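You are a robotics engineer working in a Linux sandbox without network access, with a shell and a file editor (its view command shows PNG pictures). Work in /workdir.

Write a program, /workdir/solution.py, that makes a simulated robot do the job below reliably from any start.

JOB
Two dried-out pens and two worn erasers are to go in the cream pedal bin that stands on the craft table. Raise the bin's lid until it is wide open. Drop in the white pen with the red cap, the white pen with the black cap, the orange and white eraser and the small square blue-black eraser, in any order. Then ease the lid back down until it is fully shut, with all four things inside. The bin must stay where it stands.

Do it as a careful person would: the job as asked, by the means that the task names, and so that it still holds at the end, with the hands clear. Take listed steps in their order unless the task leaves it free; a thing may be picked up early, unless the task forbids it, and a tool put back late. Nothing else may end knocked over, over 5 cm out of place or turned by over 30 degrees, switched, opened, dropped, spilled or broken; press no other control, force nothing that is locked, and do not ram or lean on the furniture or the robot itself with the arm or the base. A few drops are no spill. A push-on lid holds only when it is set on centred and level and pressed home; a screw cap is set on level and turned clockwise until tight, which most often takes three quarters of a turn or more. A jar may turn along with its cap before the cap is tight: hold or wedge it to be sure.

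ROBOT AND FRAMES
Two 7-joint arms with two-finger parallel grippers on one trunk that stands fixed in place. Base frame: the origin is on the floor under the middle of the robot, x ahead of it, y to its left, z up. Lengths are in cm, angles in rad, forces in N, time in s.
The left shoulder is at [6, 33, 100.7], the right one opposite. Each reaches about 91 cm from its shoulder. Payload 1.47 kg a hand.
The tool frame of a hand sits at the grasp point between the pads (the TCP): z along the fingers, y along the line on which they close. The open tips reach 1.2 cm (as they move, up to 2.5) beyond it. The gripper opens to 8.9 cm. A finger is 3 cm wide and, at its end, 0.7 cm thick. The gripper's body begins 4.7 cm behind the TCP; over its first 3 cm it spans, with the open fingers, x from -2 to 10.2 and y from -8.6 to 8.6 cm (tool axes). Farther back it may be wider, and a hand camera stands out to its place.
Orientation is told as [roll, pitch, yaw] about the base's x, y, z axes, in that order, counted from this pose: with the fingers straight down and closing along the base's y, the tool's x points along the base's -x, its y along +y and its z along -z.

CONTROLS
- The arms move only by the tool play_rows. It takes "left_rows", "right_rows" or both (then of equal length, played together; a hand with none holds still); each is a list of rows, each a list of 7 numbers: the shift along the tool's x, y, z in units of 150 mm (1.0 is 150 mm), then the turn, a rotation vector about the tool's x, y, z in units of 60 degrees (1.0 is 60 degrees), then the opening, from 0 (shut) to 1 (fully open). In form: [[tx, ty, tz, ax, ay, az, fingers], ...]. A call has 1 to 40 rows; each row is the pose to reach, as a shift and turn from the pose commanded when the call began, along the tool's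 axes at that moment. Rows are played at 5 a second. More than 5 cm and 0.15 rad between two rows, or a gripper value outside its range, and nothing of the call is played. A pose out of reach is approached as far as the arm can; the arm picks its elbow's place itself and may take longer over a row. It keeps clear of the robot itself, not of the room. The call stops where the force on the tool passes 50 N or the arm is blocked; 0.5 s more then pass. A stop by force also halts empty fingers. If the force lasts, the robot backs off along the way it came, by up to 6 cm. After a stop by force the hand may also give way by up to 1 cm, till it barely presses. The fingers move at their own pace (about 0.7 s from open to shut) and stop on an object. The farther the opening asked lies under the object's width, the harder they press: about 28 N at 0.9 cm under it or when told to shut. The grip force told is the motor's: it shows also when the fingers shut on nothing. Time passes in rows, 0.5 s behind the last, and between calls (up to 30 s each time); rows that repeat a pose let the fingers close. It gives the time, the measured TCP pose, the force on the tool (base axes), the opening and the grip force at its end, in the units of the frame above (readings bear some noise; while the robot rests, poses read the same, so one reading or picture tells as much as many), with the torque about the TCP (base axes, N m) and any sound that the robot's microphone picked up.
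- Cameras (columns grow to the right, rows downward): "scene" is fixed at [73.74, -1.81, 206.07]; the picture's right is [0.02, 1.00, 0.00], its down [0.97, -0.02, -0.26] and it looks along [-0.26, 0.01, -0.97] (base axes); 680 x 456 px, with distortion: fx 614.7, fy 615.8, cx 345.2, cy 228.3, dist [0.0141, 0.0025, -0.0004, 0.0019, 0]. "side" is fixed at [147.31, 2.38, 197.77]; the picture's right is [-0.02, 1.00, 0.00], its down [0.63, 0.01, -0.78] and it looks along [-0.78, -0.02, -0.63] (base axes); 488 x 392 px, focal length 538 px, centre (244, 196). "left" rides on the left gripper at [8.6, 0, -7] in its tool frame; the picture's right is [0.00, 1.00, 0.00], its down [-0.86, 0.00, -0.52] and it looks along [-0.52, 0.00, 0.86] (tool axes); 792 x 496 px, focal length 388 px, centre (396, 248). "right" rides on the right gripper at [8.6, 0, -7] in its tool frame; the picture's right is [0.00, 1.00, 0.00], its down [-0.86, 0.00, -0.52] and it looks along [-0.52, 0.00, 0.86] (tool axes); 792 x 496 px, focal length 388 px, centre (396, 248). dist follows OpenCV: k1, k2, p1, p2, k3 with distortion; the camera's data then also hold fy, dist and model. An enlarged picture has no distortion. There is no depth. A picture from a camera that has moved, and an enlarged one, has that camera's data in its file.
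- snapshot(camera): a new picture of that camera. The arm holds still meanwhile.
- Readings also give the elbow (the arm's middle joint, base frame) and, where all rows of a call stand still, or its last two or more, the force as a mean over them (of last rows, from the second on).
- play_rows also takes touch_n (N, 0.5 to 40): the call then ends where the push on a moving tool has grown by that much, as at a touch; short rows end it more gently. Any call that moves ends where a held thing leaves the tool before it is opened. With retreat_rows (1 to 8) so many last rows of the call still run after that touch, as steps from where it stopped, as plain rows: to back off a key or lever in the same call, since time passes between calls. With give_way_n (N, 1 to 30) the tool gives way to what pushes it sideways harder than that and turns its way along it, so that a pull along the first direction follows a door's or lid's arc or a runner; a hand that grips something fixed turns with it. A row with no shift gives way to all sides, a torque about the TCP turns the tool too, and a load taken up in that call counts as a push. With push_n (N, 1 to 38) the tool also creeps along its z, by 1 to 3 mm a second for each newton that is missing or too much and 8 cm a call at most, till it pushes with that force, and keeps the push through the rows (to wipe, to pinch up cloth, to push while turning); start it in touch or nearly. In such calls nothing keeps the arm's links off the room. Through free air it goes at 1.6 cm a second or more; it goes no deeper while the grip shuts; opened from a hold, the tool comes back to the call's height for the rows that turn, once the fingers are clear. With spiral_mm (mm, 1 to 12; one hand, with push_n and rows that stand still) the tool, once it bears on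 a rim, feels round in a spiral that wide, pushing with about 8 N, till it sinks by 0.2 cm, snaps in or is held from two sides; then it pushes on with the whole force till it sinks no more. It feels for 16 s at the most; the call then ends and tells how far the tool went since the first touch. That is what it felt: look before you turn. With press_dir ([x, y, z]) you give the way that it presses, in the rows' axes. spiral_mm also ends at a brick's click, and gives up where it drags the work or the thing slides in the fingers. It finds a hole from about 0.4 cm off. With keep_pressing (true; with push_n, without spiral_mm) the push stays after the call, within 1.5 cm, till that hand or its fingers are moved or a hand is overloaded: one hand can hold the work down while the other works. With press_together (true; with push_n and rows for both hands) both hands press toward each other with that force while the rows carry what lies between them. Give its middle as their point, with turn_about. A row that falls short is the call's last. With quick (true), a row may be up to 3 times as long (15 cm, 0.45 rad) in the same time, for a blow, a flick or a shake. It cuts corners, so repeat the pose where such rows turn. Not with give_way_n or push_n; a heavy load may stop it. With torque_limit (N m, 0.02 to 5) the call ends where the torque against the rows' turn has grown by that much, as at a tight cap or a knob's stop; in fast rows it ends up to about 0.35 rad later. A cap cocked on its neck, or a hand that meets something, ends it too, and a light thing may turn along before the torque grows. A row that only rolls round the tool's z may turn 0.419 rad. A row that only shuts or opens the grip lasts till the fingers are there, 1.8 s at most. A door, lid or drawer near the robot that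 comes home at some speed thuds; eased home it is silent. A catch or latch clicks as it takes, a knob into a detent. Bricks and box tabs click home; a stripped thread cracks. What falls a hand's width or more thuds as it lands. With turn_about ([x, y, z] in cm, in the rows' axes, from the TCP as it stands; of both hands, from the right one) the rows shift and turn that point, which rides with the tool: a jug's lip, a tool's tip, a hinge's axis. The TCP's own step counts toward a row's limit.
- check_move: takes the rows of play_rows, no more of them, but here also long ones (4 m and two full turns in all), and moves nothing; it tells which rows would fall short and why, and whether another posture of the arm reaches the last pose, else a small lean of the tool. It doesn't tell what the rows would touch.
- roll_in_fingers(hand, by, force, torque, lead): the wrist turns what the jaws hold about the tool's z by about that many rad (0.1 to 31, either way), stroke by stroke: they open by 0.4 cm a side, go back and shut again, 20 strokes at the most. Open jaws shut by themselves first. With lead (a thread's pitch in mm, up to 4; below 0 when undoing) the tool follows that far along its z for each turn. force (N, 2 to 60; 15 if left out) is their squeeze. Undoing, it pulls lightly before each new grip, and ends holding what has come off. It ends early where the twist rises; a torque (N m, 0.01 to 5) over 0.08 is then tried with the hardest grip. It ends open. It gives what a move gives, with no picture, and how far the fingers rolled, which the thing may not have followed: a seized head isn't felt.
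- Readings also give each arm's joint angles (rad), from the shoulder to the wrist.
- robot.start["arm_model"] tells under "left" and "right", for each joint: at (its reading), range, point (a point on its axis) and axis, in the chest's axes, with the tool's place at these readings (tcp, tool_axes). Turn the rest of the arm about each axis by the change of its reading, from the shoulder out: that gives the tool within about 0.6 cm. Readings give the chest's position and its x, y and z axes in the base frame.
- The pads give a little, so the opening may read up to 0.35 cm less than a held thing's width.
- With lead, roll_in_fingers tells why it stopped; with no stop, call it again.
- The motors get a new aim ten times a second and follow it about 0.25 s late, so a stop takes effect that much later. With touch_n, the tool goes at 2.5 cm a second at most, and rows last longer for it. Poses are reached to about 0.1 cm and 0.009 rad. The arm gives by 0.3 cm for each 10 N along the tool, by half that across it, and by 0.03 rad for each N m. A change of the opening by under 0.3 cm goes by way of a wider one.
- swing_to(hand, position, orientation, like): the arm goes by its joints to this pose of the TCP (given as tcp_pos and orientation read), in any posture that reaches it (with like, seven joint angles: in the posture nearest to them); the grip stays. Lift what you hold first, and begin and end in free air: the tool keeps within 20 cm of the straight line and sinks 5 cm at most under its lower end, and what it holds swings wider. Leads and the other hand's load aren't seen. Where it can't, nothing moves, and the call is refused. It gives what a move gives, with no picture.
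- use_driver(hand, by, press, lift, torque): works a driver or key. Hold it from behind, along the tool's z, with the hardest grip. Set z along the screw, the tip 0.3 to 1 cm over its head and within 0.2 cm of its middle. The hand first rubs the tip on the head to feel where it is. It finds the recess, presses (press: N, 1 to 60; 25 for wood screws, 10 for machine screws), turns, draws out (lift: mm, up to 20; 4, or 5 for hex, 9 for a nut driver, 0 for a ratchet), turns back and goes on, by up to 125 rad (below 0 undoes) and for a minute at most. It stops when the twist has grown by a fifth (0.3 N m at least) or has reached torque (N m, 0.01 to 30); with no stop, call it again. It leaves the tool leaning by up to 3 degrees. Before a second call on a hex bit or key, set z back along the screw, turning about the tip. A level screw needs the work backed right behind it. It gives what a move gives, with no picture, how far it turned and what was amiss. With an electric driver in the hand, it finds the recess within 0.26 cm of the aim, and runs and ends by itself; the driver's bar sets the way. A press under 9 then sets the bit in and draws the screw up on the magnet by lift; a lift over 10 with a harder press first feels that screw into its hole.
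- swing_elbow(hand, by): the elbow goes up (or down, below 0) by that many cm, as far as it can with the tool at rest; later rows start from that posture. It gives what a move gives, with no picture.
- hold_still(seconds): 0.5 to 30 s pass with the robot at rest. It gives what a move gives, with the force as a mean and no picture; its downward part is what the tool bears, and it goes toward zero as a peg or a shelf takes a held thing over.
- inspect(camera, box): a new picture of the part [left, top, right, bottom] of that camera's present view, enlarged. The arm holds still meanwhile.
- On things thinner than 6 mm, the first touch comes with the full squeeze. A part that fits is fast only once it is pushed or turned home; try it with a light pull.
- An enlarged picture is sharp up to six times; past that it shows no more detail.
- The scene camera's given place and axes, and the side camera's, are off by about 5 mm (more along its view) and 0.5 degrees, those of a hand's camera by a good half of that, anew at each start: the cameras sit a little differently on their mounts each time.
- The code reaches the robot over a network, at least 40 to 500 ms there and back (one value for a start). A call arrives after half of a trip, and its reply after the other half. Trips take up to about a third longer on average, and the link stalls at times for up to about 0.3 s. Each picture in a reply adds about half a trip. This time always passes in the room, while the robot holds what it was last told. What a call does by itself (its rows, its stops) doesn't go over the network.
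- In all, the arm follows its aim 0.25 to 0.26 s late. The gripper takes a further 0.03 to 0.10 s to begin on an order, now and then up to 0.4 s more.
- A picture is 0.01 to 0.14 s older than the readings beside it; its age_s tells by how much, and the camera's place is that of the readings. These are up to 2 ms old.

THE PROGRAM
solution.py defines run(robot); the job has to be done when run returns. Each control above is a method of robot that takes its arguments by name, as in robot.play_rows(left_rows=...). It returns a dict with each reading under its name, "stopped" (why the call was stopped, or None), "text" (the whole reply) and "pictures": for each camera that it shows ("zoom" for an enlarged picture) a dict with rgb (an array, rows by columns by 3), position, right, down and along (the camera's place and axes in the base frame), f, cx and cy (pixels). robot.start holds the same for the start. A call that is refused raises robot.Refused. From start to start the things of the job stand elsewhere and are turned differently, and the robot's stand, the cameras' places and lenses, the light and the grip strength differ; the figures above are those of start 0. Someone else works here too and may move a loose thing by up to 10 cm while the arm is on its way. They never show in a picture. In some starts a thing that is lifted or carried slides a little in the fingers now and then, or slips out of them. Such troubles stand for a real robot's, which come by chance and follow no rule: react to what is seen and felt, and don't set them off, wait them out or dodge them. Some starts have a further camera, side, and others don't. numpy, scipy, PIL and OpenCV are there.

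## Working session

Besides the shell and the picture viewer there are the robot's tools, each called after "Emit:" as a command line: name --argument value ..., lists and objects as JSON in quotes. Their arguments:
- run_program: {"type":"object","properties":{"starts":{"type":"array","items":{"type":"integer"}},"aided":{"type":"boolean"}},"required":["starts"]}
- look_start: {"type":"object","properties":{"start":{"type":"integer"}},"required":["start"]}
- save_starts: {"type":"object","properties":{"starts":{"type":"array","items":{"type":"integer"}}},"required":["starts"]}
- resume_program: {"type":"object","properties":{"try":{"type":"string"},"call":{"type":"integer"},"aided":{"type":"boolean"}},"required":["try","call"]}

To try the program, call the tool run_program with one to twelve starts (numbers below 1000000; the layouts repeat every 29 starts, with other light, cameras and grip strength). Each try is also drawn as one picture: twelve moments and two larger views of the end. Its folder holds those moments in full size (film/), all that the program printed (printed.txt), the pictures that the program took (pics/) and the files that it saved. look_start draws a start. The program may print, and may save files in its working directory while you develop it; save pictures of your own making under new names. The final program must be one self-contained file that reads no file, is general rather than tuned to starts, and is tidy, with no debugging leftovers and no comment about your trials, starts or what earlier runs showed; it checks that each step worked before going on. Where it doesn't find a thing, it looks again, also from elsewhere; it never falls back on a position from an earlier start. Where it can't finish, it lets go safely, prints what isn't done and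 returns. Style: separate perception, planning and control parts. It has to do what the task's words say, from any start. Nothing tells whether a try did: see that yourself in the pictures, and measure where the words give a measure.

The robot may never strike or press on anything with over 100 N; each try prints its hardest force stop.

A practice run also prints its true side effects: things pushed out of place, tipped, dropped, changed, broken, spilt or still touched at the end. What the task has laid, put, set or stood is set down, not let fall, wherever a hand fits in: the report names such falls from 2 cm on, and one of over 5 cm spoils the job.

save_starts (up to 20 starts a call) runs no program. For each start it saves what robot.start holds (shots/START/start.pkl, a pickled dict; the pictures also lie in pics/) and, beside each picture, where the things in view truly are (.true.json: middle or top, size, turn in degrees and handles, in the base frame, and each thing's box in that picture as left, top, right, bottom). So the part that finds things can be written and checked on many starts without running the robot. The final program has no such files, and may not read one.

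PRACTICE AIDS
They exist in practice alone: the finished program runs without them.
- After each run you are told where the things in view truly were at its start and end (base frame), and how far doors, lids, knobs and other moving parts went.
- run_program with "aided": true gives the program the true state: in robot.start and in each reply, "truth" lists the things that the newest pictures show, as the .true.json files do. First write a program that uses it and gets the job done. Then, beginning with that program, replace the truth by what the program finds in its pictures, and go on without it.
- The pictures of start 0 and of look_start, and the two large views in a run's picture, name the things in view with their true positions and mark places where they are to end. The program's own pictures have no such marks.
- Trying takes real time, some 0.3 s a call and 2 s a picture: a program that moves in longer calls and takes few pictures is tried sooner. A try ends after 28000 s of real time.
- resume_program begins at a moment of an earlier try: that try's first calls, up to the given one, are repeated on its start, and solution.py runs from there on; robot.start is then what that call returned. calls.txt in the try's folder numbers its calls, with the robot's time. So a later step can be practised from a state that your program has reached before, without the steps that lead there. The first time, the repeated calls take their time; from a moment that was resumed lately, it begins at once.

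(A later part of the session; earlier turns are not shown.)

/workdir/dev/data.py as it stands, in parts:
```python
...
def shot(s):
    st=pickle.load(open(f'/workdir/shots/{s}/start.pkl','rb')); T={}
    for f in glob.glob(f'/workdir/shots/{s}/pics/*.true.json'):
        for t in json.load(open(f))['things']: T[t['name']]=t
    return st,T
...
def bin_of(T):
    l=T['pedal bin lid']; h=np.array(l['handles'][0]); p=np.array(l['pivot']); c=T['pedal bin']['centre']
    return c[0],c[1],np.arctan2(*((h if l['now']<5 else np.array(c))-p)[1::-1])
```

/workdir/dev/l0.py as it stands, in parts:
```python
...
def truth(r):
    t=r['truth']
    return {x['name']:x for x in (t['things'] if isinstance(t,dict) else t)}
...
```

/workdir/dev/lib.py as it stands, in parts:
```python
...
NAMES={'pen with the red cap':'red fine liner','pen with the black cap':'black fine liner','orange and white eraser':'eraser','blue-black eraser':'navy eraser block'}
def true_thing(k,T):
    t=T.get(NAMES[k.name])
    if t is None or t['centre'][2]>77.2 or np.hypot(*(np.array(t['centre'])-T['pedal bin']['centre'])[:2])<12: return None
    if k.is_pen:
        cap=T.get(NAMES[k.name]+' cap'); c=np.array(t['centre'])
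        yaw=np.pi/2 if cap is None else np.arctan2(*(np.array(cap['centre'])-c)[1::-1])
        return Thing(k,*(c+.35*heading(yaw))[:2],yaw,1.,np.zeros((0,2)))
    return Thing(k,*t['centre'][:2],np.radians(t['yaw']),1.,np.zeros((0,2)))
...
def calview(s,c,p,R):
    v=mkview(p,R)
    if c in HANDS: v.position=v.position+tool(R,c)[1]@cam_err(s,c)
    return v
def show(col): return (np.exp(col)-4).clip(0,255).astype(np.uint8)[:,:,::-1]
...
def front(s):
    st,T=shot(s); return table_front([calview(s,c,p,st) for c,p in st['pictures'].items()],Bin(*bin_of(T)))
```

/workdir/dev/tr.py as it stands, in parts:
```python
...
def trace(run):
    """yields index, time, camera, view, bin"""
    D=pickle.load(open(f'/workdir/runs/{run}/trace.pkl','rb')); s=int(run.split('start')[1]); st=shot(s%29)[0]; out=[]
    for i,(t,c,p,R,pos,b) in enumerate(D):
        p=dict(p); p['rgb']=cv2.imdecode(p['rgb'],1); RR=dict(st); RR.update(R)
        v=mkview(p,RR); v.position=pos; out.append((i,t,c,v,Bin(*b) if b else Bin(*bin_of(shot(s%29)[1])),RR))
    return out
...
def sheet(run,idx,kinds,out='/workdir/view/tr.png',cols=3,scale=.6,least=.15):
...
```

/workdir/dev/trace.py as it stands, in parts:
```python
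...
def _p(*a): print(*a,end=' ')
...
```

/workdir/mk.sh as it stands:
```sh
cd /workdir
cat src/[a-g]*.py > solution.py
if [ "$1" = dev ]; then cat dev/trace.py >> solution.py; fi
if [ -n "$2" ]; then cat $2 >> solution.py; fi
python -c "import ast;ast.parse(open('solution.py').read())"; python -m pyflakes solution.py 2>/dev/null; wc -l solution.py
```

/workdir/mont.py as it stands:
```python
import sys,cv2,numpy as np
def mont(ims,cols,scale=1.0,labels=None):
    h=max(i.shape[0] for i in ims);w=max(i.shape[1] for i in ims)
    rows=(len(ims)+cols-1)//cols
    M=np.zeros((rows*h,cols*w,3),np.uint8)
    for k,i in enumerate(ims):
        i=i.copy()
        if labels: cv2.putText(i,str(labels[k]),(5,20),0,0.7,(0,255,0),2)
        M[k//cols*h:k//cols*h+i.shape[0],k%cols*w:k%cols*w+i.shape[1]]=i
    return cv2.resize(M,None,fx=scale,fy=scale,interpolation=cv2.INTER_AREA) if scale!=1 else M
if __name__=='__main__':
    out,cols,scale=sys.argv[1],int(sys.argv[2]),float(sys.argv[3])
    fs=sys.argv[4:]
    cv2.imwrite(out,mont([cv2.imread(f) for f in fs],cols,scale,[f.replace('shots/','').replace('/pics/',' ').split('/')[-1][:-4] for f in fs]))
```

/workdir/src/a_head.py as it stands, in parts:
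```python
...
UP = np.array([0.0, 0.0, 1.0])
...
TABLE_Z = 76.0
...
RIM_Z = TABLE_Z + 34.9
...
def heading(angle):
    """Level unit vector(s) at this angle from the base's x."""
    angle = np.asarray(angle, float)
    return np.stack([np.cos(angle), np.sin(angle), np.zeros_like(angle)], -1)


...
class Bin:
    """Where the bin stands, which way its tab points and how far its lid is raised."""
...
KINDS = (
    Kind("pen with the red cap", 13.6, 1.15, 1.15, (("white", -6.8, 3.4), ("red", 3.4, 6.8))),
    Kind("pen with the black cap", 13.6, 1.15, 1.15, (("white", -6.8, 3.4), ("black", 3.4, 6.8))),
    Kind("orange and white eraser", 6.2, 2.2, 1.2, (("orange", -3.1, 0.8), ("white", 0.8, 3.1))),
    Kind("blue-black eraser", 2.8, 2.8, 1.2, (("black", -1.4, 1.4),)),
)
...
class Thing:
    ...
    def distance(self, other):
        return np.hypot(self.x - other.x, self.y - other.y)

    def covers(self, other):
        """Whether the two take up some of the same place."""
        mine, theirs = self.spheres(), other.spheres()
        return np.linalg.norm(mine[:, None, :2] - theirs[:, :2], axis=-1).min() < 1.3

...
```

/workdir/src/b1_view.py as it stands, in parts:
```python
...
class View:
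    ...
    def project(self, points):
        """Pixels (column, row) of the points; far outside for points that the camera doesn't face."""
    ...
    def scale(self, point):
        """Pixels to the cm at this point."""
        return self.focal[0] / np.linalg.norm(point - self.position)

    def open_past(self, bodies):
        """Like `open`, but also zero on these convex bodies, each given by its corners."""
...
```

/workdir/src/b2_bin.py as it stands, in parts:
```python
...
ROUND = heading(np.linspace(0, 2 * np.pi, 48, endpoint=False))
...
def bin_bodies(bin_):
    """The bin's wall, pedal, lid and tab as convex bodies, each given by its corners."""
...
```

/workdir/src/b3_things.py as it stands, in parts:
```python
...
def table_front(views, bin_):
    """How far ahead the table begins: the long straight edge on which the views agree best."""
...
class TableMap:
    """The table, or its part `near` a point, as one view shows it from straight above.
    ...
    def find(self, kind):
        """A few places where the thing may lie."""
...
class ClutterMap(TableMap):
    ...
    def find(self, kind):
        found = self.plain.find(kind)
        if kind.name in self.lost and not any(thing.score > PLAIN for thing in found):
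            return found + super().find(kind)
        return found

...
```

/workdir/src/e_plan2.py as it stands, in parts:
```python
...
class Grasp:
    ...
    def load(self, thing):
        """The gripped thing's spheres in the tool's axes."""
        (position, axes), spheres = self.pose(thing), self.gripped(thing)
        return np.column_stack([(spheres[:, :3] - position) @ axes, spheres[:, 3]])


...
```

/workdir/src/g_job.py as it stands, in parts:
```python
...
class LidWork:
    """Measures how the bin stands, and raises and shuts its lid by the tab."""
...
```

```bash
cd /workdir && python - <<'EOF'
import pickle
print([s for s in range(40) if 'side' not in pickle.load(open(f'shots/{s}/start.pkl','rb'))['pictures']])
EOF
grep -L side runs/03[2-7]*/calls.txt | wc -l; ls runs | wc -l; cat dev/x_odd.py
cat > dev/x_branch.py <<'EOF'


# ---- experiment: no side camera, first search of the bin fails, first bin estimate off
_X={'n':0,'m':0}
_sb=spot_bin
def spot_bin(views,lid):
    _X['n']+=1; r=_sb(views,lid); _p('SPOT',r and (r.x,r.y))
    return None if _X['n']==1 else r
_g0=LidWork._guide
def _guide(self,goal):
    _X['m']+=1; b=self.pilot.bin; rng=np.random.default_rng(int(b.x*1e4))
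    if _X['m']==1 or (not goal and not _X.get('shut')):
        _X['shut']=not goal
        d=heading(rng.uniform(0,6.3))*rng.uniform(1.0,2.5); e=rng.normal(0,.08)
        _p('\nOFF',(d@b.axes).round(1),'%.0f'%np.degrees(e)); self.pilot.bin=replace(b,x=b.x+d[0],y=b.y+d[1],yaw=b.yaw+e)
    _g0(self,goal)
LidWork._guide=_guide
_run3=run
def run(robot):
    robot.start['pictures'].pop('side',None); _run3(robot)
EOF
sh mk.sh dev dev/x_branch.py
```

```text
[]
49
113

_tg=[np.zeros(5),0]; _r=np.random.default_rng()
_gi=Grasp.__init__
def _gi2(s,kind,quarter,shape):
    _gi(s,kind,quarter,shape); s.cost=2+6*np.abs(shape-_tg[0]).sum()+3*(quarter%2!=_tg[1] and not kind.is_pen)
Grasp.__init__=_gi2
_pi=Collector.put_in
def _pi2(s,kind):
    _tg[:]=_r.choice([-1.,0,1],5,p=[.35,.3,.35]),_r.integers(2); return _pi(s,kind)
Collector.put_in=_pi2
2003 solution.py
```

Emit:
run_program --starts '[1,5,9,14,19,24]'

```text
start 1: the program ran to its end; ended at 484 s after 233 calls; force stops 0; side effects: none; picture: runs/038_start1/film.png
truly, at the start (base frame, cm): pedal bin lid middle [58.9, -10.8, 112.3], turned to -0.0 degrees (shut 0.0, open 94.0); eraser middle [45.5, 26.2, 76.6], turned 66.0 degrees; pedal bin middle [58.8, -10.8, 93.2], turned 87.0 degrees; navy eraser block middle [36.6, -27.6, 76.6], turned 168.0 degrees; black fine liner middle [42.1, -39.7, 76.6], turned 0.0 degrees; red fine liner middle [41.0, 11.4, 76.6], turned 0.0 degrees
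truly, at the end (base frame, cm): pedal bin lid middle [58.6, -10.1, 112.3], turned to -0.0 degrees (shut 0.0, open 94.0); eraser middle [50.0, -10.3, 79.0], turned 133.0 degrees; pedal bin middle [58.5, -10.1, 93.2], turned 91.0 degrees; navy eraser block middle [59.2, -6.5, 79.8], turned 28.0 degrees; black fine liner middle [63.7, -11.0, 79.0], turned 150.0 degrees; red fine liner middle [64.3, -16.4, 79.0], turned 137.0 degrees
truly, parts that move: pedal bin lid turns from 0 (shut) to 94 (open) degrees: -0 at the start, -0 to 94 on the way, -0 at the end; pedal turns from 0 (shut) to 6 (open) degrees: -0 at the start, -0 to -0 on the way, -0 at the end; stamp cleaner pump slides from 0 (shut) to 6 (open) mm: -0 at the start, -0 to -0 on the way, -0 at the end; heat tool switch slides from 0 (shut) to 8 (open) mm: 0 at the start, 0 to 0 on the way, 0 at the end; stamping platform lid turns from 0 (shut) to 115 (open) degrees: -0.2 at the start, -0.2 to -0.2 on the way, -0.2 at the end
SPOT (np.float64(58.0), np.float64(-10.0)) SPOT (np.float64(58.0), np.float64(-10.0)) L(67,-11) L(67,-11) BIN 58.82 -10.88 yaw 357.2 (+90: 87.2) n=8 
OFF [-0.6  1.9  0. ] -3 
ARC right c1.0 0>94 t=97 seen 104 AFAR 
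red ca t=112 (41.2 12.1 90 s0.97) 0.5/s0.96 0.4/s0.85 l c3.8 q0[0,0,0,0,0] w1.14 <thud> 
black  t=153 (42.2 -39.3 89 s1.00) 0.1/s1.00 0.2/s1.00 r c3.0 q0[0,0,0,0,0] w1.10 <thud> 
orange t=197 (45.3 26.5 66 s1.00) 0.4/s1.00 0.4/s1.00 l c3.8 q0[0,0,0,0,0] w2.21 <thud> 
blue-b t=256 (36.7 -27.7 80 s0.81) 0.1/s0.90 0.2/s0.85 r c2.6 q1[0,0,0,0,0] w2.79 <thud> 
OFF [-1.1  0.3  0. ] 4 
  NOTARR t=339 left None [ 0.3  0.3 -0.2] [5.2, 1.3, 0.2] w1.69 
ARC left c0.8 94>7 t=339 
ARC left c0.8 7>94 t=361 seen 93 AFAR SPOT (np.float64(58.0), np.float64(-10.0)) L(51,-10) L(52,-11) L(52,-10) BIN 58.46 -10.38 yaw 1.2 (+90: 91.2) n=24 
ARC right c0.9 94>0 t=466 seen 0 Done: all four things are in the bin and its lid is shut.
cpu 25 t 484

start 5: the program ran to its end; ended at 503 s after 181 calls; force stops 0; side effects: none; picture: runs/038_start5/film.png
truly, at the start (base frame, cm): pedal bin lid middle [53.2, -11.2, 112.3], turned to -0.0 degrees (shut 0.0, open 94.0); eraser middle [44.9, 31.3, 76.6], turned -4.0 degrees; pedal bin middle [53.3, -11.2, 93.2], turned -83.0 degrees; navy eraser block middle [56.4, -34.4, 76.6], turned 66.0 degrees; black fine liner middle [37.1, -24.7, 76.6], turned 0.0 degrees; red fine liner middle [36.0, 26.4, 76.6], turned 0.0 degrees
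truly, at the end (base frame, cm): pedal bin lid middle [53.2, -11.2, 112.3], turned to -0.0 degrees (shut 0.0, open 94.0); eraser middle [57.7, -11.9, 79.0], turned 118.0 degrees; pedal bin middle [53.3, -11.2, 93.2], turned -83.0 degrees; navy eraser block middle [50.9, -11.4, 79.6], turned 91.0 degrees; black fine liner middle [51.9, -6.0, 79.0], turned -71.0 degrees; red fine liner middle [53.2, -11.4, 79.0], turned -35.0 degrees
truly, parts that move: pedal bin lid turns from 0 (shut) to 94 (open) degrees: -0 at the start, -0 to 94 on the way, -0 at the end; pedal turns from 0 (shut) to 6 (open) degrees: -0 at the start, -0 to -0 on the way, -0 at the end; heat tool switch slides from 0 (shut) to 8 (open) mm: 0 at the start, 0 to 0 on the way, 0 at the end; stamp cleaner pump slides from 0 (shut) to 6 (open) mm: -0 at the start, -0 to -0 on the way, -0 at the end; stamping platform lid turns from 0 (shut) to 115 (open) degrees: -0.2 at the start, -0.2 to -0.2 on the way, -0.2 at the end; seal press lever turns from 24 (shut) to 0 (open) degrees: 24 at the start, 24 to 24 on the way, 24 at the end
SPOT (np.float64(53.0), np.float64(-11.0)) SPOT (np.float64(53.0), np.float64(-11.0)) L(45,-12) L(45,-12) BIN 53.35 -11.23 yaw 188.6 (+90: -81.4) n=8 
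OFF [ 0.2 -2.3  0. ] 0 <thud> 
ARC left c1.5 0>94 t=65 seen 0 AFAR SPOT (np.float64(52.0), np.float64(-11.0)) L(44,-12) L(45,-13) L(45,-13) BIN 53.31 -11.34 yaw 188.6 (+90: -81.4) n=13 
ARC left c1.9 0>94 t=146 seen 94 AFAR 
red ca t=158 (36.6 26.9 90 s1.00) 0.6/s1.00 0.6/s1.00 r c2.1 q0[0,1,0,0,0] w1.12 <thud> 
black  t=201 (36.2 -24.7 89 s0.56) 0.9/s0.54 0.9/s0.54 r c1.7 q0[0,0,0,0,0] w1.12 <thud> 
orange t=241 (45.3 31.1 -2 s1.00) 0.6/s1.00 0.5/s1.00 l c2.6 q0[0,0,0,0,0] NOGRIP AFAR 
orange t=285 (45.5 36.3 -2 s0.99) (47.1 36.9 -3 s1.00) (47.0 36.8 -4 s1.00) l c3.2 q0[0,0,0,0,0] w2.19 <thud> 
blue-b t=326 (55.4 -34.5 67 s0.60) 0.9/s0.88 0.8/s0.89 r c1.5 q1[0,0,0,0,0] w2.80 <thud> 
OFF [-2.1 -0.1  0. ] -3 
  NOTARR t=401 right stopped in row 4 (right hand): the force on the tool changed by as much as was asked; the commanded pose now lies on the row's line, as far along as the tool got [-0.3 -1.7  0.2] [0.0, -0.1, -0.4] w3.60 seen 92 AFAR SPOT (np.float64(53.0), np.float64(-12.0)) L(59,-10) L(60,-11) BIN 52.75 -11.55 yaw 187.4 (+90: -82.6) n=31 
ARC left c1.5 94>0 t=492 seen 0 Done: all four things are in the bin and its lid is shut.
cpu 43 t 502

start 9: the program ran to its end; ended at 455 s after 160 calls; force stops 0; side effects: none; picture: runs/038_start9/film.png
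truly, at the start (base frame, cm): pedal bin lid middle [51.8, -11.7, 112.3], turned to -0.0 degrees (shut 0.0, open 94.0); eraser middle [37.4, 33.4, 76.6], turned 83.0 degrees; pedal bin middle [51.8, -11.6, 93.2], turned -1.0 degrees; navy eraser block middle [38.5, -32.4, 76.6], turned 81.0 degrees; black fine liner middle [32.1, -24.7, 76.6], turned 0.0 degrees; red fine liner middle [31.0, 26.4, 76.6], turned 0.0 degrees
truly, at the end (base frame, cm): pedal bin lid middle [51.8, -11.7, 112.3], turned to -0.0 degrees (shut 0.0, open 94.0); eraser middle [60.4, -11.3, 79.0], turned 61.0 degrees; pedal bin middle [51.8, -11.6, 93.2], turned -1.0 degrees; navy eraser block middle [56.5, -10.6, 79.0], turned 139.0 degrees; black fine liner middle [57.2, -17.8, 79.0], turned 129.0 degrees; red fine liner middle [48.1, -7.2, 79.0], turned 131.0 degrees
truly, parts that move: pedal bin lid turns from 0 (shut) to 94 (open) degrees: -0 at the start, -0 to 94 on the way, -0 at the end; pedal turns from 0 (shut) to 6 (open) degrees: -0 at the start, -0 to -0 on the way, -0 at the end; heat tool switch slides from 0 (shut) to 8 (open) mm: 0 at the start, 0 to 0 on the way, 0 at the end; stamp cleaner pump slides from 0 (shut) to 6 (open) mm: -0 at the start, -0 to -0 on the way, -0 at the end; stamping platform lid turns from 0 (shut) to 115 (open) degrees: -0.2 at the start, -0.2 to -0.2 on the way, -0.2 at the end
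SPOT (np.float64(51.0), np.float64(-11.0)) SPOT (np.float64(51.0), np.float64(-11.0)) L(51,-20) L(51,-20) BIN 51.83 -11.49 yaw 268.2 (+90: -1.8) n=8 
OFF [-0.1 -2.4  0. ] -3 
ARC left c1.0 0>94 t=73 seen 0 AFAR SPOT (np.float64(51.0), np.float64(-12.0)) L(51,-20) L(52,-20) BIN 51.80 -11.56 yaw 269.0 (+90: -1.0) n=12 
ARC left c1.2 0>94 t=158 seen 94 AFAR 
red ca t=182 (30.8 27.0 89 s1.00) 0.5/s1.00 0.6/s1.00 r c2.2 q0[0,0,0,0,0] w1.14 <thud> 
black  t=231 (32.0 -24.3 89 s1.00) 0.3/s1.00 0.3/s1.00 r c2.2 q0[0,-2,0,0,0] w1.12 <thud> 
orange t=267 (37.3 33.8 84 s1.00) 0.6/s0.99 0.5/s0.92 l c5.0 q0[0,4,1,0,0] w2.20 <thud> 
blue-b t=318 (38.5 -32.4 81 s0.93) 0.3/s0.81 0.3/s0.83 r c1.7 q1[0,0,0,0,0] w2.81 <thud> 
OFF [-0.8  0.8  0. ] 4 
ARC left c0.9 94>0 t=441 seen 0 Done: all four things are in the bin and its lid is shut.
cpu 28 t 455

start 14: the program ran to its end; ended at 465 s after 208 calls; force stops 0; side effects: none; picture: runs/038_start14/film.png
truly, at the start (base frame, cm): pedal bin lid middle [59.2, -6.4, 112.3], turned to -0.0 degrees (shut 0.0, open 94.0); eraser middle [40.4, 21.8, 76.6], turned 9.0 degrees; pedal bin middle [59.1, -6.4, 93.2], turned 95.0 degrees; navy eraser block middle [60.2, -31.8, 76.6], turned 90.0 degrees; black fine liner middle [42.1, -19.7, 76.6], turned 0.0 degrees; red fine liner middle [41.0, 31.4, 76.6], turned 0.0 degrees
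truly, at the end (base frame, cm): pedal bin lid middle [59.2, -6.4, 112.3], turned to -0.0 degrees (shut 0.0, open 94.0); eraser middle [56.8, -4.7, 79.0], turned 18.0 degrees; pedal bin middle [59.1, -6.4, 93.2], turned 95.0 degrees; navy eraser block middle [64.0, -11.5, 79.0], turned -140.0 degrees; black fine liner middle [64.9, -1.2, 79.0], turned 46.0 degrees; red fine liner middle [51.8, -7.4, 79.0], turned -1.0 degrees
truly, parts that move: pedal bin lid turns from 0 (shut) to 94 (open) degrees: -0 at the start, -0 to 94 on the way, -0 at the end; pedal turns from 0 (shut) to 6 (open) degrees: -0 at the start, -0 to -0 on the way, -0 at the end; stamp cleaner pump slides from 0 (shut) to 6 (open) mm: -0 at the start, -0 to -0 on the way, -0 at the end; seal press lever turns from 24 (shut) to 0 (open) degrees: 24 at the start, 24 to 24 on the way, 24 at the end; stamping platform lid turns from 0 (shut) to 115 (open) degrees: -0.2 at the start, -0.2 to -0.2 on the way, -0.2 at the end; heat tool switch slides from 0 (shut) to 8 (open) mm: 0 at the start, 0 to 0 on the way, 0 at the end; tag punch lever turns from 24 (shut) to 0 (open) degrees: 24 at the start, 24 to 24 on the way, 24 at the end
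SPOT (np.float64(59.0), np.float64(-6.0)) SPOT (np.float64(59.0), np.float64(-6.0)) L(67,-6) L(67,-6) BIN 58.91 -6.43 yaw 5.4 (+90: 95.4) n=8 
OFF [2. 1. 0.] -2 
ARC left c1.3 0>94 t=83 seen 0 AFAR SPOT (np.float64(59.0), np.float64(-6.0)) L(67,-5) L(67,-5) BIN 58.91 -6.32 yaw 4.9 (+90: 94.9) n=12 
ARC right c1.0 0>94 t=181 seen 94 AFAR 
red ca t=194 (41.1 31.7 90 s1.00) 0.1/s0.94 0.1/s0.76 l c4.1 q0[0,0,0,0,0] w1.13 <thud> 
black  t=241 (42.4 -19.1 89 s1.00) 0.5/s1.00 0.5/s1.00 r c3.6 q0[0,2,0,0,0] w1.11 <thud> 
orange t=289 (40.5 21.7 5 s0.85) 0.1/s0.94 0.2/s0.89 l c5.0 q1[0,-1,0,0,0] w6.40 <thud> 
blue-b t=343 (60.1 -32.0 1 s0.87) 0.1/s0.70 0.2/s0.55 r c4.0 q1[0,0,0,0,0] w2.81 <thud> 
OFF [ 1.1 -0.1  0. ] 1 
ARC left c1.2 94>0 t=450 seen 0 Done: all four things are in the bin and its lid is shut.
cpu 29 t 465

start 19: the program ran to its end; ended at 501 s after 206 calls; force stops 0; side effects: none; picture: runs/038_start19/film.png
truly, at the start (base frame, cm): pedal bin lid middle [58.3, 7.2, 112.3], turned to -0.0 degrees (shut 0.0, open 94.0); eraser middle [67.9, 23.6, 76.6], turned 175.0 degrees; pedal bin middle [58.3, 7.1, 93.2], turned 178.0 degrees; navy eraser block middle [65.8, -30.3, 76.6], turned 62.0 degrees; black fine liner middle [57.1, -14.7, 76.6], turned 0.0 degrees; red fine liner middle [56.0, 36.4, 76.6], turned 0.0 degrees
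truly, at the end (base frame, cm): pedal bin lid middle [58.3, 7.2, 112.3], turned to -0.0 degrees (shut 0.0, open 94.0); eraser middle [57.4, 11.7, 79.0], turned -135.0 degrees; pedal bin middle [58.3, 7.1, 93.2], turned 178.0 degrees; navy eraser block middle [58.8, 7.8, 79.0], turned -40.0 degrees; black fine liner middle [61.7, -0.7, 79.0], turned -58.0 degrees; red fine liner middle [61.9, 6.8, 79.0], turned -3.0 degrees
truly, parts that move: pedal bin lid turns from 0 (shut) to 94 (open) degrees: -0 at the start, -0 to 94 on the way, -0 at the end; pedal turns from 0 (shut) to 6 (open) degrees: -0 at the start, -0 to -0 on the way, -0 at the end; stamp cleaner pump slides from 0 (shut) to 6 (open) mm: -0 at the start, -0 to -0 on the way, -0 at the end; stamping platform lid turns from 0 (shut) to 115 (open) degrees: -0.2 at the start, -0.2 to -0.2 on the way, -0.2 at the end; heat tool switch slides from 0 (shut) to 8 (open) mm: 0 at the start, 0 to 0 on the way, 0 at the end
SPOT (np.float64(58.0), np.float64(7.0)) SPOT (np.float64(58.0), np.float64(7.0)) L(58,15) L(59,15) BIN 58.34 6.99 yaw 87.8 (+90: 177.8) n=8 
OFF [-1.1  1.4  0. ] 11 
ARC right c0.7 0>94 t=78 seen 0 AFAR SPOT (np.float64(58.0), np.float64(7.0)) L(58,-2) L(58,-2) L(59,15) L(59,15) BIN 58.22 6.93 yaw 87.6 (+90: 177.6) n=14 
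ARC right c1.1 0>94 t=174 seen 93 AFAR 
red ca t=195 (55.9 36.8 90 s1.00) 0.2/s0.93 0.2/s0.79 l c1.6 q0[0,0,0,0,0] w1.10 <thud> 
black  t=234 (57.3 -14.2 89 s0.87) 0.5/s0.74 0.5/s0.78 r c3.2 q0[0,-1,0,0,0] w1.11 <thud> AFAR L(68,24) 
orange t=302 (67.8 23.5 173 s0.84) 0.1/s0.84 0.2/s0.83 l c7.2 q0[6,0,0,0,0] NOGRIP AFAR 
orange t=339 (74.2 16.9 174 s0.78) 0.1/s1.00 0.2/s1.00 l c10.3 q1[1,5,0,0,1] w6.38 <thud> 
blue-b t=377 (65.5 -30.4 62 s0.84) 0.2/s0.93 0.2/s0.79 r c3.3 q0[0,0,0,0,0] w2.80 <thud> 
OFF [-0.7  1.   0. ] 0 
ARC right c0.7 94>0 t=488 seen 0 Done: all four things are in the bin and its lid is shut.
cpu 34 t 501

start 24: the program ran to its end; ended at 494 s after 181 calls; force stops 0; side effects: none; picture: runs/038_start24/film.png
truly, at the start (base frame, cm): pedal bin lid middle [45.8, 5.9, 112.3], turned to -0.0 degrees (shut 0.0, open 94.0); eraser middle [45.4, 42.7, 76.6], turned 13.0 degrees; pedal bin middle [45.8, 5.8, 93.2], turned -161.0 degrees; navy eraser block middle [45.5, -35.2, 76.6], turned -143.0 degrees; black fine liner middle [37.1, -19.7, 76.6], turned 0.0 degrees; red fine liner middle [36.0, 31.4, 76.6], turned 0.0 degrees
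truly, at the end (base frame, cm): pedal bin lid middle [45.8, 5.9, 112.3], turned to -0.0 degrees (shut 0.0, open 94.0); eraser middle [42.1, 1.2, 79.0], turned -133.0 degrees; pedal bin middle [45.8, 5.8, 93.2], turned -161.0 degrees; navy eraser block middle [46.2, 7.7, 79.6], turned 63.0 degrees; black fine liner middle [49.8, 7.3, 79.8], turned -170.0 degrees; red fine liner middle [50.6, 4.8, 79.0], turned 72.0 degrees
truly, parts that move: pedal bin lid turns from 0 (shut) to 94 (open) degrees: -0 at the start, -0 to 94 on the way, -0 at the end; pedal turns from 0 (shut) to 6 (open) degrees: -0 at the start, -0 to -0 on the way, -0 at the end; heat tool switch slides from 0 (shut) to 8 (open) mm: 0 at the start, 0 to 0 on the way, 0 at the end; stamp cleaner pump slides from 0 (shut) to 6 (open) mm: -0 at the start, -0 to -0 on the way, -0 at the end; stamping platform lid turns from 0 (shut) to 115 (open) degrees: -0.2 at the start, -0.2 to -0.2 on the way, -0.2 at the end; seal press lever turns from 24 (shut) to 0 (open) degrees: 24 at the start, 24 to 24 on the way, 24 at the end
SPOT (np.float64(46.0), np.float64(6.0)) SPOT (np.float64(46.0), np.float64(6.0)) L(43,14) L(43,14) BIN 45.79 5.93 yaw 109.0 (+90: -161.0) n=8 
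OFF [-1.   0.3  0. ] 8 
ARC right c0.7 0>94 t=71 seen 0 AFAR SPOT (np.float64(46.0), np.float64(7.0)) L(43,15) L(43,14) BIN 45.76 5.96 yaw 108.5 (+90: -161.5) n=12 
ARC right c0.8 0>94 t=164 seen 93 AFAR 
red ca t=184 (36.0 31.7 89 s1.00) 0.2/s0.99 0.3/s0.90 l c1.9 q0[0,0,0,0,0] w1.13 <thud> 
black  t=229 (37.2 -19.0 89 s1.00) 0.2/s0.97 0.3/s0.96 r c2.5 q0[0,0,0,0,0] w1.13 <thud> 
orange t=284 (45.7 42.8 15 s0.97) 0.1/s0.96 0.0/s0.93 l c3.1 q0[0,0,0,0,-2] w2.18 <thud> 
blue-b t=342 (45.6 -35.0 38 s0.84) 0.2/s0.71 0.2/s0.85 r c2.3 q1[0,0,0,0,0] w2.81 <thud> 
OFF [ 0.  -2.4  0. ] 2 
ARC right c0.5 94>0 t=480 seen 0 Done: all four things are in the bin and its lid is shut.
cpu 34 t 493
```

```bash
cd /workdir/dev && export OMP_NUM_THREADS=1 && python tr.py 038_start5 && python - <<'EOF'
from tr import *
D=trace('038_start5')
print('front with side',front(5),'without',table_front([e[3] for e in D[:3]],D[20][4]))
for s in range(40):
    st,T=shot(s); b=Bin(*bin_of(T)); V={c:calview(s,c,p,st) for c,p in st['pictures'].items()}
    print(s,front(s),table_front([v for c,v in V.items() if c!='side'],b),end=' | ')
sheet('038_start5',[0,2,17,18],[KINDS[1]],cols=2,scale=.8)
EOF
ls /workdir/runs/037_start0 /workdir/runs/037_start0/film
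```

```text
038_start5 [(0, 0, 'sc'), (1, 0, 'le'), (2, 0, 'ri'), (3, 6, 'sc'), (4, 6, 'le'), (5, 6, 'ri'), (6, 12, 'ri'), (7, 16, 'ri'), (8, 80, 'sc'), (9, 80, 'sc'), (10, 87, 'ri'), (11, 90, 'ri'), (12, 93, 'ri'), (13, 158, 'sc'), (14, 158, 'sc'), (15, 172, 'ri'), (16, 177, 'ri'), (17, 210, 'ri'), (18, 215, 'ri'), (19, 260, 'le'), (20, 266, 'le'), (21, 285, 'sc'), (22, 293, 'le'), (23, 298, 'le'), (24, 345, 'ri'), (25, 350, 'ri'), (26, 382, 'sc'), (27, 413, 'sc'), (28, 413, 'sc'), (29, 423, 'ri'), (30, 427, 'ri'), (31, 502, 'sc')]
front with side 29.25 without 28.75
0 39.25 39.25 | 1 34.0 34.0 | 2 39.0 39.0 | 3 28.75 28.75 | 4 24.0 24.0 | 5 29.25 28.75 | 6 29.0 29.0 | 7 28.75 29.0 | 8 34.0 34.25 | 9 23.75 23.75 | 10 24.0 24.0 | 11 29.0 29.0 | 12 29.25 29.0 | 13 24.0 24.0 | 14 34.0 34.0 | 15 34.25 34.25 | 16 39.0 39.25 | 17 34.0 33.75 | 18 29.0 29.0 | 19 48.75 49.0 | 20 38.75 38.75 | 21 29.0 29.0 | 22 28.75 28.75 | 23 29.25 29.0 | 24 28.75 28.75 | 25 39.25 39.25 | 26 39.0 39.0 | 27 33.75 33.75 | 28 43.75 44.0 | 29 39.0 39.0 | 30 34.0 33.75 | 31 39.0 39.0 | 32 28.75 29.0 | 33 23.75 23.75 | 34 29.0 29.0 | 35 29.25 29.25 | 36 29.0 29.0 | 37 34.25 34.25 | 38 24.0 24.0 | 39 24.0 24.0 | /workdir/runs/037_start0:
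calls.txt
film
film.png
pics
printed.txt
solution.py
trace.pkl

/workdir/runs/037_start0/film:
00_0s.png
01_34s.png
02_59s.png
03_98s.png
04_134s.png
05_186s.png
06_239s.png
07_341s.png
08_448s.png
09_557s.png
10_614s.png
11_679s.png
```

View /workdir/view/tr.png

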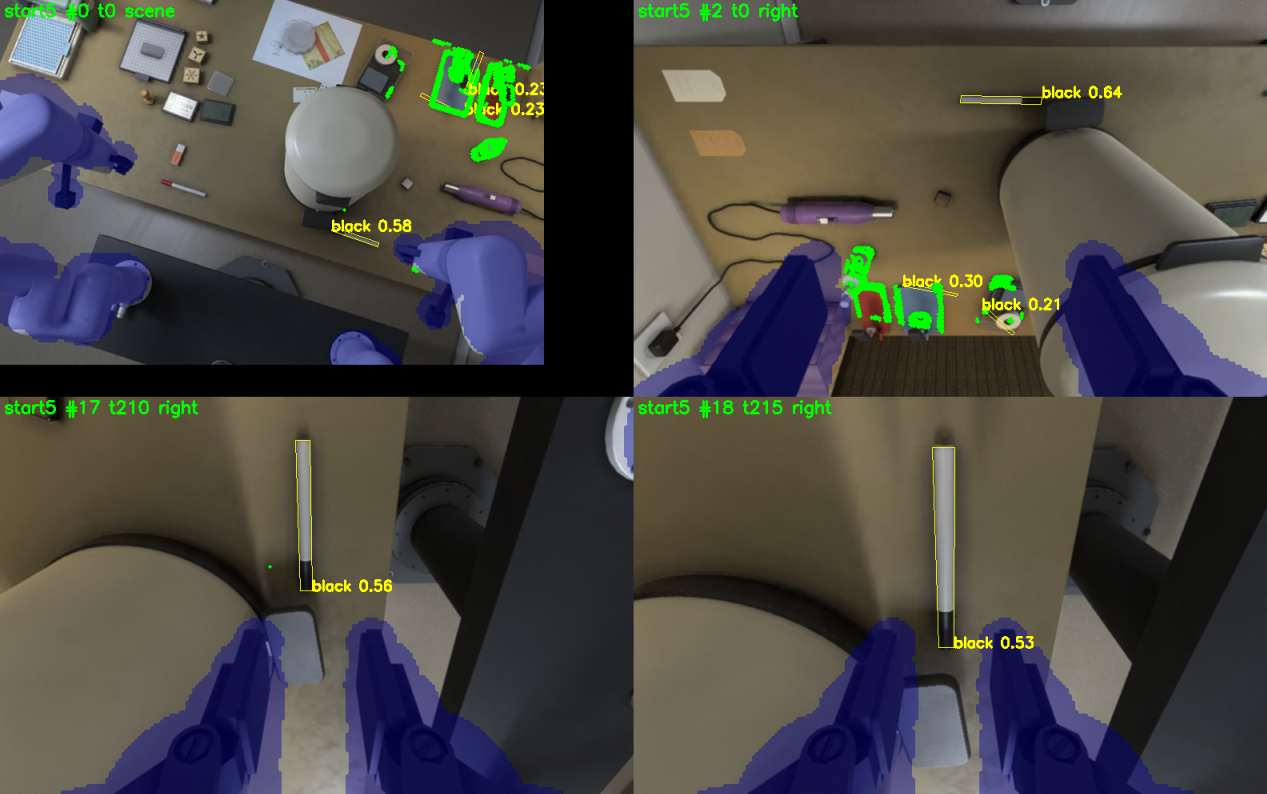

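```bash
cd /workdir/dev && cat > t_s1.py <<'EOF'
"""first sightings: best true score and best false score for each start"""
from lib import *
part=int(sys.argv[1]); S=sorted(int(d) for d in os.listdir('/workdir/shots') if d.isdigit())
if len(sys.argv)>2: S=[s for s in S if s>=int(sys.argv[2])]
out=[]
for s in S[part::2]:
    st,T=shot(s); b=Bin(*bin_of(T)); V={c:calview(s,c,p,st) for c,p in st['pictures'].items()}; f=table_front(list(V.values()),b)
    M={c:TableMap(v,b,f) for c,v in V.items()}; TT=[true_thing(k,T) for k in KINDS]
    for k,t in zip(KINDS,TT):
        F={c:m.find(k) for c,m in M.items()}
        hit={c:max([x.score for x in F[c] if t and x.distance(t)<3],default=0) for c in F}
        fal={c:max([x.score for x in F[c] if not(t and x.distance(t)<3) and not any(y and y.covers(x) for y in TT)],default=0) for c in F}
        out.append((s,k.name,t is not None,hit,fal))
pickle.dump(out,open('/tmp/s1_%d.pkl'%part,'wb'))
EOF
cat > t_s1s.py <<'EOF'
import pickle,numpy as np
R=sum((pickle.load(open('/tmp/s1_%d.pkl'%p,'rb')) for p in (0,1)),[])
f=lambda d:' '.join('%s%.2f'%(c[:2],v) for c,v in d.items())
print(len(R)//4,'starts')
for s,k,t,h,fa in sorted(R,key=lambda r:(r[0]%29,r[0])):
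    if max(v for c,v in h.items() if c!='side')<.68 or max(fa.values())>.48: print(s%29,s,k[-12:],t,'|',f(h),'| false',f(fa))
EOF
export OMP_NUM_THREADS=1; (python t_s1.py 0 & python t_s1.py 1; wait); python t_s1s.py; cat data.py
```

```text
40 starts
5 5 he black cap True | sc0.58 ri0.64 le0.00 si0.00 | false sc0.23 ri0.30 le0.39 si0.26
5 5 black eraser True | sc0.58 ri0.48 le0.00 si0.86 | false sc0.24 ri0.00 le0.25 si0.36
5 34 he black cap True | sc0.49 ri0.65 le0.00 si0.54 | false sc0.22 ri0.31 le0.28 si0.25
5 34 black eraser True | sc0.61 ri0.67 le0.00 si0.84 | false sc0.22 ri0.15 le0.29 si0.32
8 8 black eraser True | sc0.62 ri0.57 le0.00 si0.90 | false sc0.27 ri0.30 le0.28 si0.37
8 37 black eraser True | sc0.56 ri0.59 le0.00 si0.86 | false sc0.28 ri0.24 le0.24 si0.16
10 10 white eraser True | sc0.97 ri0.56 le1.00 si0.98 | false sc0.13 ri0.16 le0.20 si0.50
14 14 black eraser True | sc0.62 ri0.65 le0.00 si0.89 | false sc0.14 ri0.21 le0.20 si0.33
19 19 white eraser True | sc0.13 ri0.00 le0.35 si0.72 | false sc0.00 ri0.09 le0.23 si0.00
"""Labelled pictures for development: (id, tag, camera, picture, truth-by-name, readings, start-dict)."""
import pickle,glob,json,cv2,numpy as np,os,functools
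def shot(s):
    st=pickle.load(open(f'/workdir/shots/{s}/start.pkl','rb')); T={}
    for f in glob.glob(f'/workdir/shots/{s}/pics/*.true.json'):
        for t in json.load(open(f))['things']: T[t['name']]=t
    return st,T
def entries(run,tags=None):
    D=pickle.load(open(f'/workdir/runs/{run}/data.pkl','rb')); out=[]
    s=int(run.split('start')[1]); st=shot(s)[0] if os.path.exists(f'/workdir/shots/{s}') else shot(s%29)[0]
    for e in D:
        if tags and e[0] not in tags: continue
        if e[2]['rgb'].ndim<3: e[2]['rgb']=cv2.imdecode(e[2]['rgb'],1)
        R=dict(st); 
        if len(e)>4: R.update(e[4])
        out.append((e[0],e[1],e[2],e[3],R))
    return out
RUNS=['018_start0','018_start10','018_start17','018_start19','018_start22','018_start5','018_start6','018_start9','017_start16','017_start3','014_start26','008_start27']
def bin_of(T):
    l=T['pedal bin lid']; h=np.array(l['handles'][0]); p=np.array(l['pivot']); c=T['pedal bin']['centre']
    return c[0],c[1],np.arctan2(*((h if l['now']<5 else np.array(c))-p)[1::-1])
```

```bash
cd /workdir/dev && export OMP_NUM_THREADS=1 && python - <<'EOF'
from tr import *
ims=[];L=[]
for run in ('037_start0','037_start3','037_start10','037_start17','038_start1','038_start5','038_start9','038_start14','038_start19','038_start24'):
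    D=trace(run); E=[e for e in D if e[2]=='scene']; i,t,c,v,b,R=E[-2]
    p=v.project(b.foot+UP*18).astype(int); r=75
    im=cv2.copyMakeBorder(show(v.colour),r,r,r,r,0)[p[1]:p[1]+2*r,p[0]:p[0]+2*r]
    im=(255*(im/255.)**.6).astype(np.uint8)
    ims.append(cv2.resize(im,(360,360),interpolation=cv2.INTER_CUBIC)); L.append(run)
cv2.imwrite('/workdir/view/tr.png',mont(ims,5,.85,L))
EOF
```

```text
(no output)
```

View /workdir/view/tr.png

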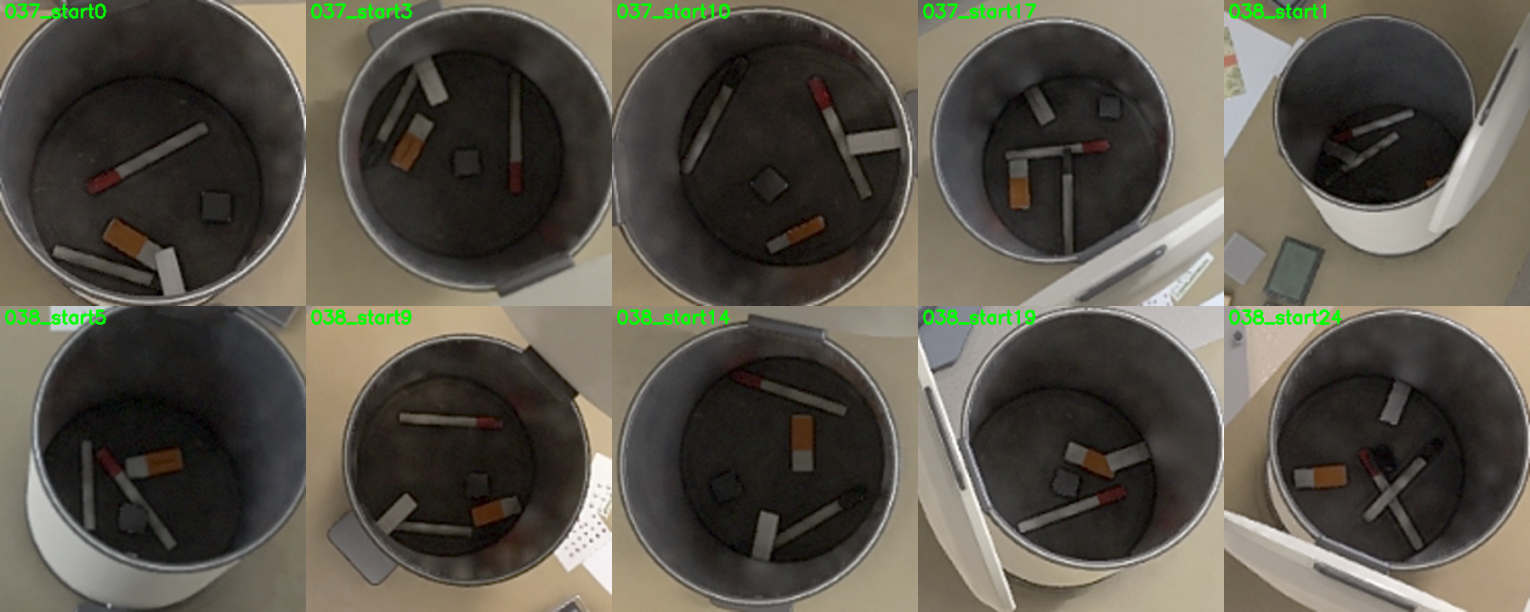

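```bash
cd /workdir/dev && export OMP_NUM_THREADS=1 && cat > t_g1.py <<'EOF'
from tr import *
def floor_change(before,after,bin_,blur=1.5):
    floor,mouth=(after.open_past([bin_.foot+11.0*ROUND+h*UP]) for h in (3.0,RIM_Z-TABLE_Z))
    shown=(before.open*after.open_past(bin_bodies(bin_)[2:])>.99)&(floor+mouth==0)
    ch=cv2.GaussianBlur(after.colour-before.colour,(0,0),blur)[shown]
    ch=np.abs(ch-np.median(ch,0)).max(-1); area=after.scale(bin_.foot)**2
    return np.sort(ch)[::-1][int(2*area)],len(ch)/area
if __name__=='__main__':
  R={0:[],1:[]}
  for run in sorted(glob.glob('/workdir/runs/03[56]*')):
    run=os.path.basename(run); TR=dict(pickle.load(open(f'/workdir/runs/{run}/truth.pkl','rb'))[0]); D=trace(run); prev=None
    for i,t,c,v,b,_ in D:
        if c!='scene' or not TR.get(i) or not b.lid: continue
        inside={x['name'] for x in TR[i] if x['name'] in NAMES.values() and np.hypot(*(np.array(x['centre'])-b.foot)[:2])<12}
        if prev:
            new=inside-prev[1]; x,a=floor_change(prev[0],v,b)
            R[int(bool(new))].append((round(float(x),2),round(a),run[4:]+'#%d'%i,[n[:4] for n in new]))
        prev=(v,inside)
  print('no new',len(R[0]),sorted(R[0])[::-1][:10],np.median([r[0] for r in R[0]])); print('new',len(R[1]),sorted(R[1])[:14])
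EOF
python t_g1.py
```

```text
no new 61 [(0.17, 346, 'start7#26', []), (0.17, 346, 'start7#12', []), (0.17, 316, 'start4#31', []), (0.16, 346, 'start7#44', []), (0.16, 346, 'start7#30', []), (0.16, 346, 'start7#19', []), (0.16, 316, 'start4#27', []), (0.16, 316, 'start4#12', []), (0.16, 285, 'start5#16', []), (0.15, 409, 'start2#24', [])] 0.12
new 26 [(0.29, 340, 'start8#36', ['navy']), (0.36, 428, 'start9#37', ['navy']), (0.63, 394, 'start0#47', ['navy']), (0.64, 393, 'start6#38', ['navy']), (0.85, 428, 'start9#19', ['blac']), (0.93, 316, 'start4#18', ['blac']), (0.97, 346, 'start7#48', ['navy']), (0.99, 230, 'start1#14', ['red ', 'blac']), (1.01, 340, 'start8#16', ['red ']), (1.02, 393, 'start6#30', ['blac']), (1.02, 419, 'start3#14', ['red ', 'blac']), (1.04, 316, 'start4#25', ['eras']), (1.07, 346, 'start7#36', ['blac']), (1.09, 394, 'start0#35', ['blac'])]
```

```bash
cd /workdir/dev && export OMP_NUM_THREADS=1 && sed -i 's/blur=1.5/blur=float(sys.argv[1])/; s/ch=np.abs(ch-np.median(ch,0)).max(-1)/ch=np.abs((ch-np.median(ch,0)).mean(-1))/' t_g1.py && (python t_g1.py 1.5 | cut -c1-330 > /tmp/a0 & python t_g1.py 2.5 | cut -c1-330 > /tmp/a1; wait; cat /tmp/a0 /tmp/a1)
```

```text
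no new 61 [(0.11, 346, 'start7#30', []), (0.11, 346, 'start7#26', []), (0.11, 346, 'start7#12', []), (0.11, 316, 'start4#31', []), (0.1, 346, 'start7#44', []), (0.1, 346, 'start7#19', []), (0.1, 316, 'start4#27', []), (0.1, 316, 'start4#12', []), (0.1, 285, 'start5#26', []), (0.09, 409, 'start2#28', [])] 0.07
new 26 [(0.23, 340, 'start8#36', ['navy']), (0.3, 428, 'start9#37', ['navy']), (0.57, 394, 'start0#47', ['navy']), (0.61, 393, 'start6#38', ['navy']), (0.79, 346, 'start7#48', ['navy']), (0.82, 428, 'start9#19', ['blac']), (0.85, 346, 'start7#40', ['eras']), (0.87, 316, 'start4#18', ['blac']), (0.88, 316, 'start4#25', ['eras']),
no new 61 [(0.08, 346, 'start7#30', []), (0.07, 346, 'start7#44', []), (0.07, 346, 'start7#26', []), (0.07, 346, 'start7#12', []), (0.07, 316, 'start4#31', []), (0.07, 285, 'start5#26', []), (0.06, 346, 'start7#19', []), (0.06, 316, 'start4#27', []), (0.06, 316, 'start4#12', []), (0.05, 428, 'start9#27', [])] 0.04
new 26 [(0.15, 340, 'start8#36', ['navy']), (0.22, 428, 'start9#37', ['navy']), (0.38, 393, 'start6#38', ['navy']), (0.53, 428, 'start9#19', ['blac']), (0.54, 394, 'start0#47', ['navy']), (0.56, 346, 'start7#48', ['navy']), (0.6, 230, 'start1#14', ['blac', 'red ']), (0.6, 316, 'start4#18', ['blac']), (0.61, 346, 'start7#40', ['e
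```

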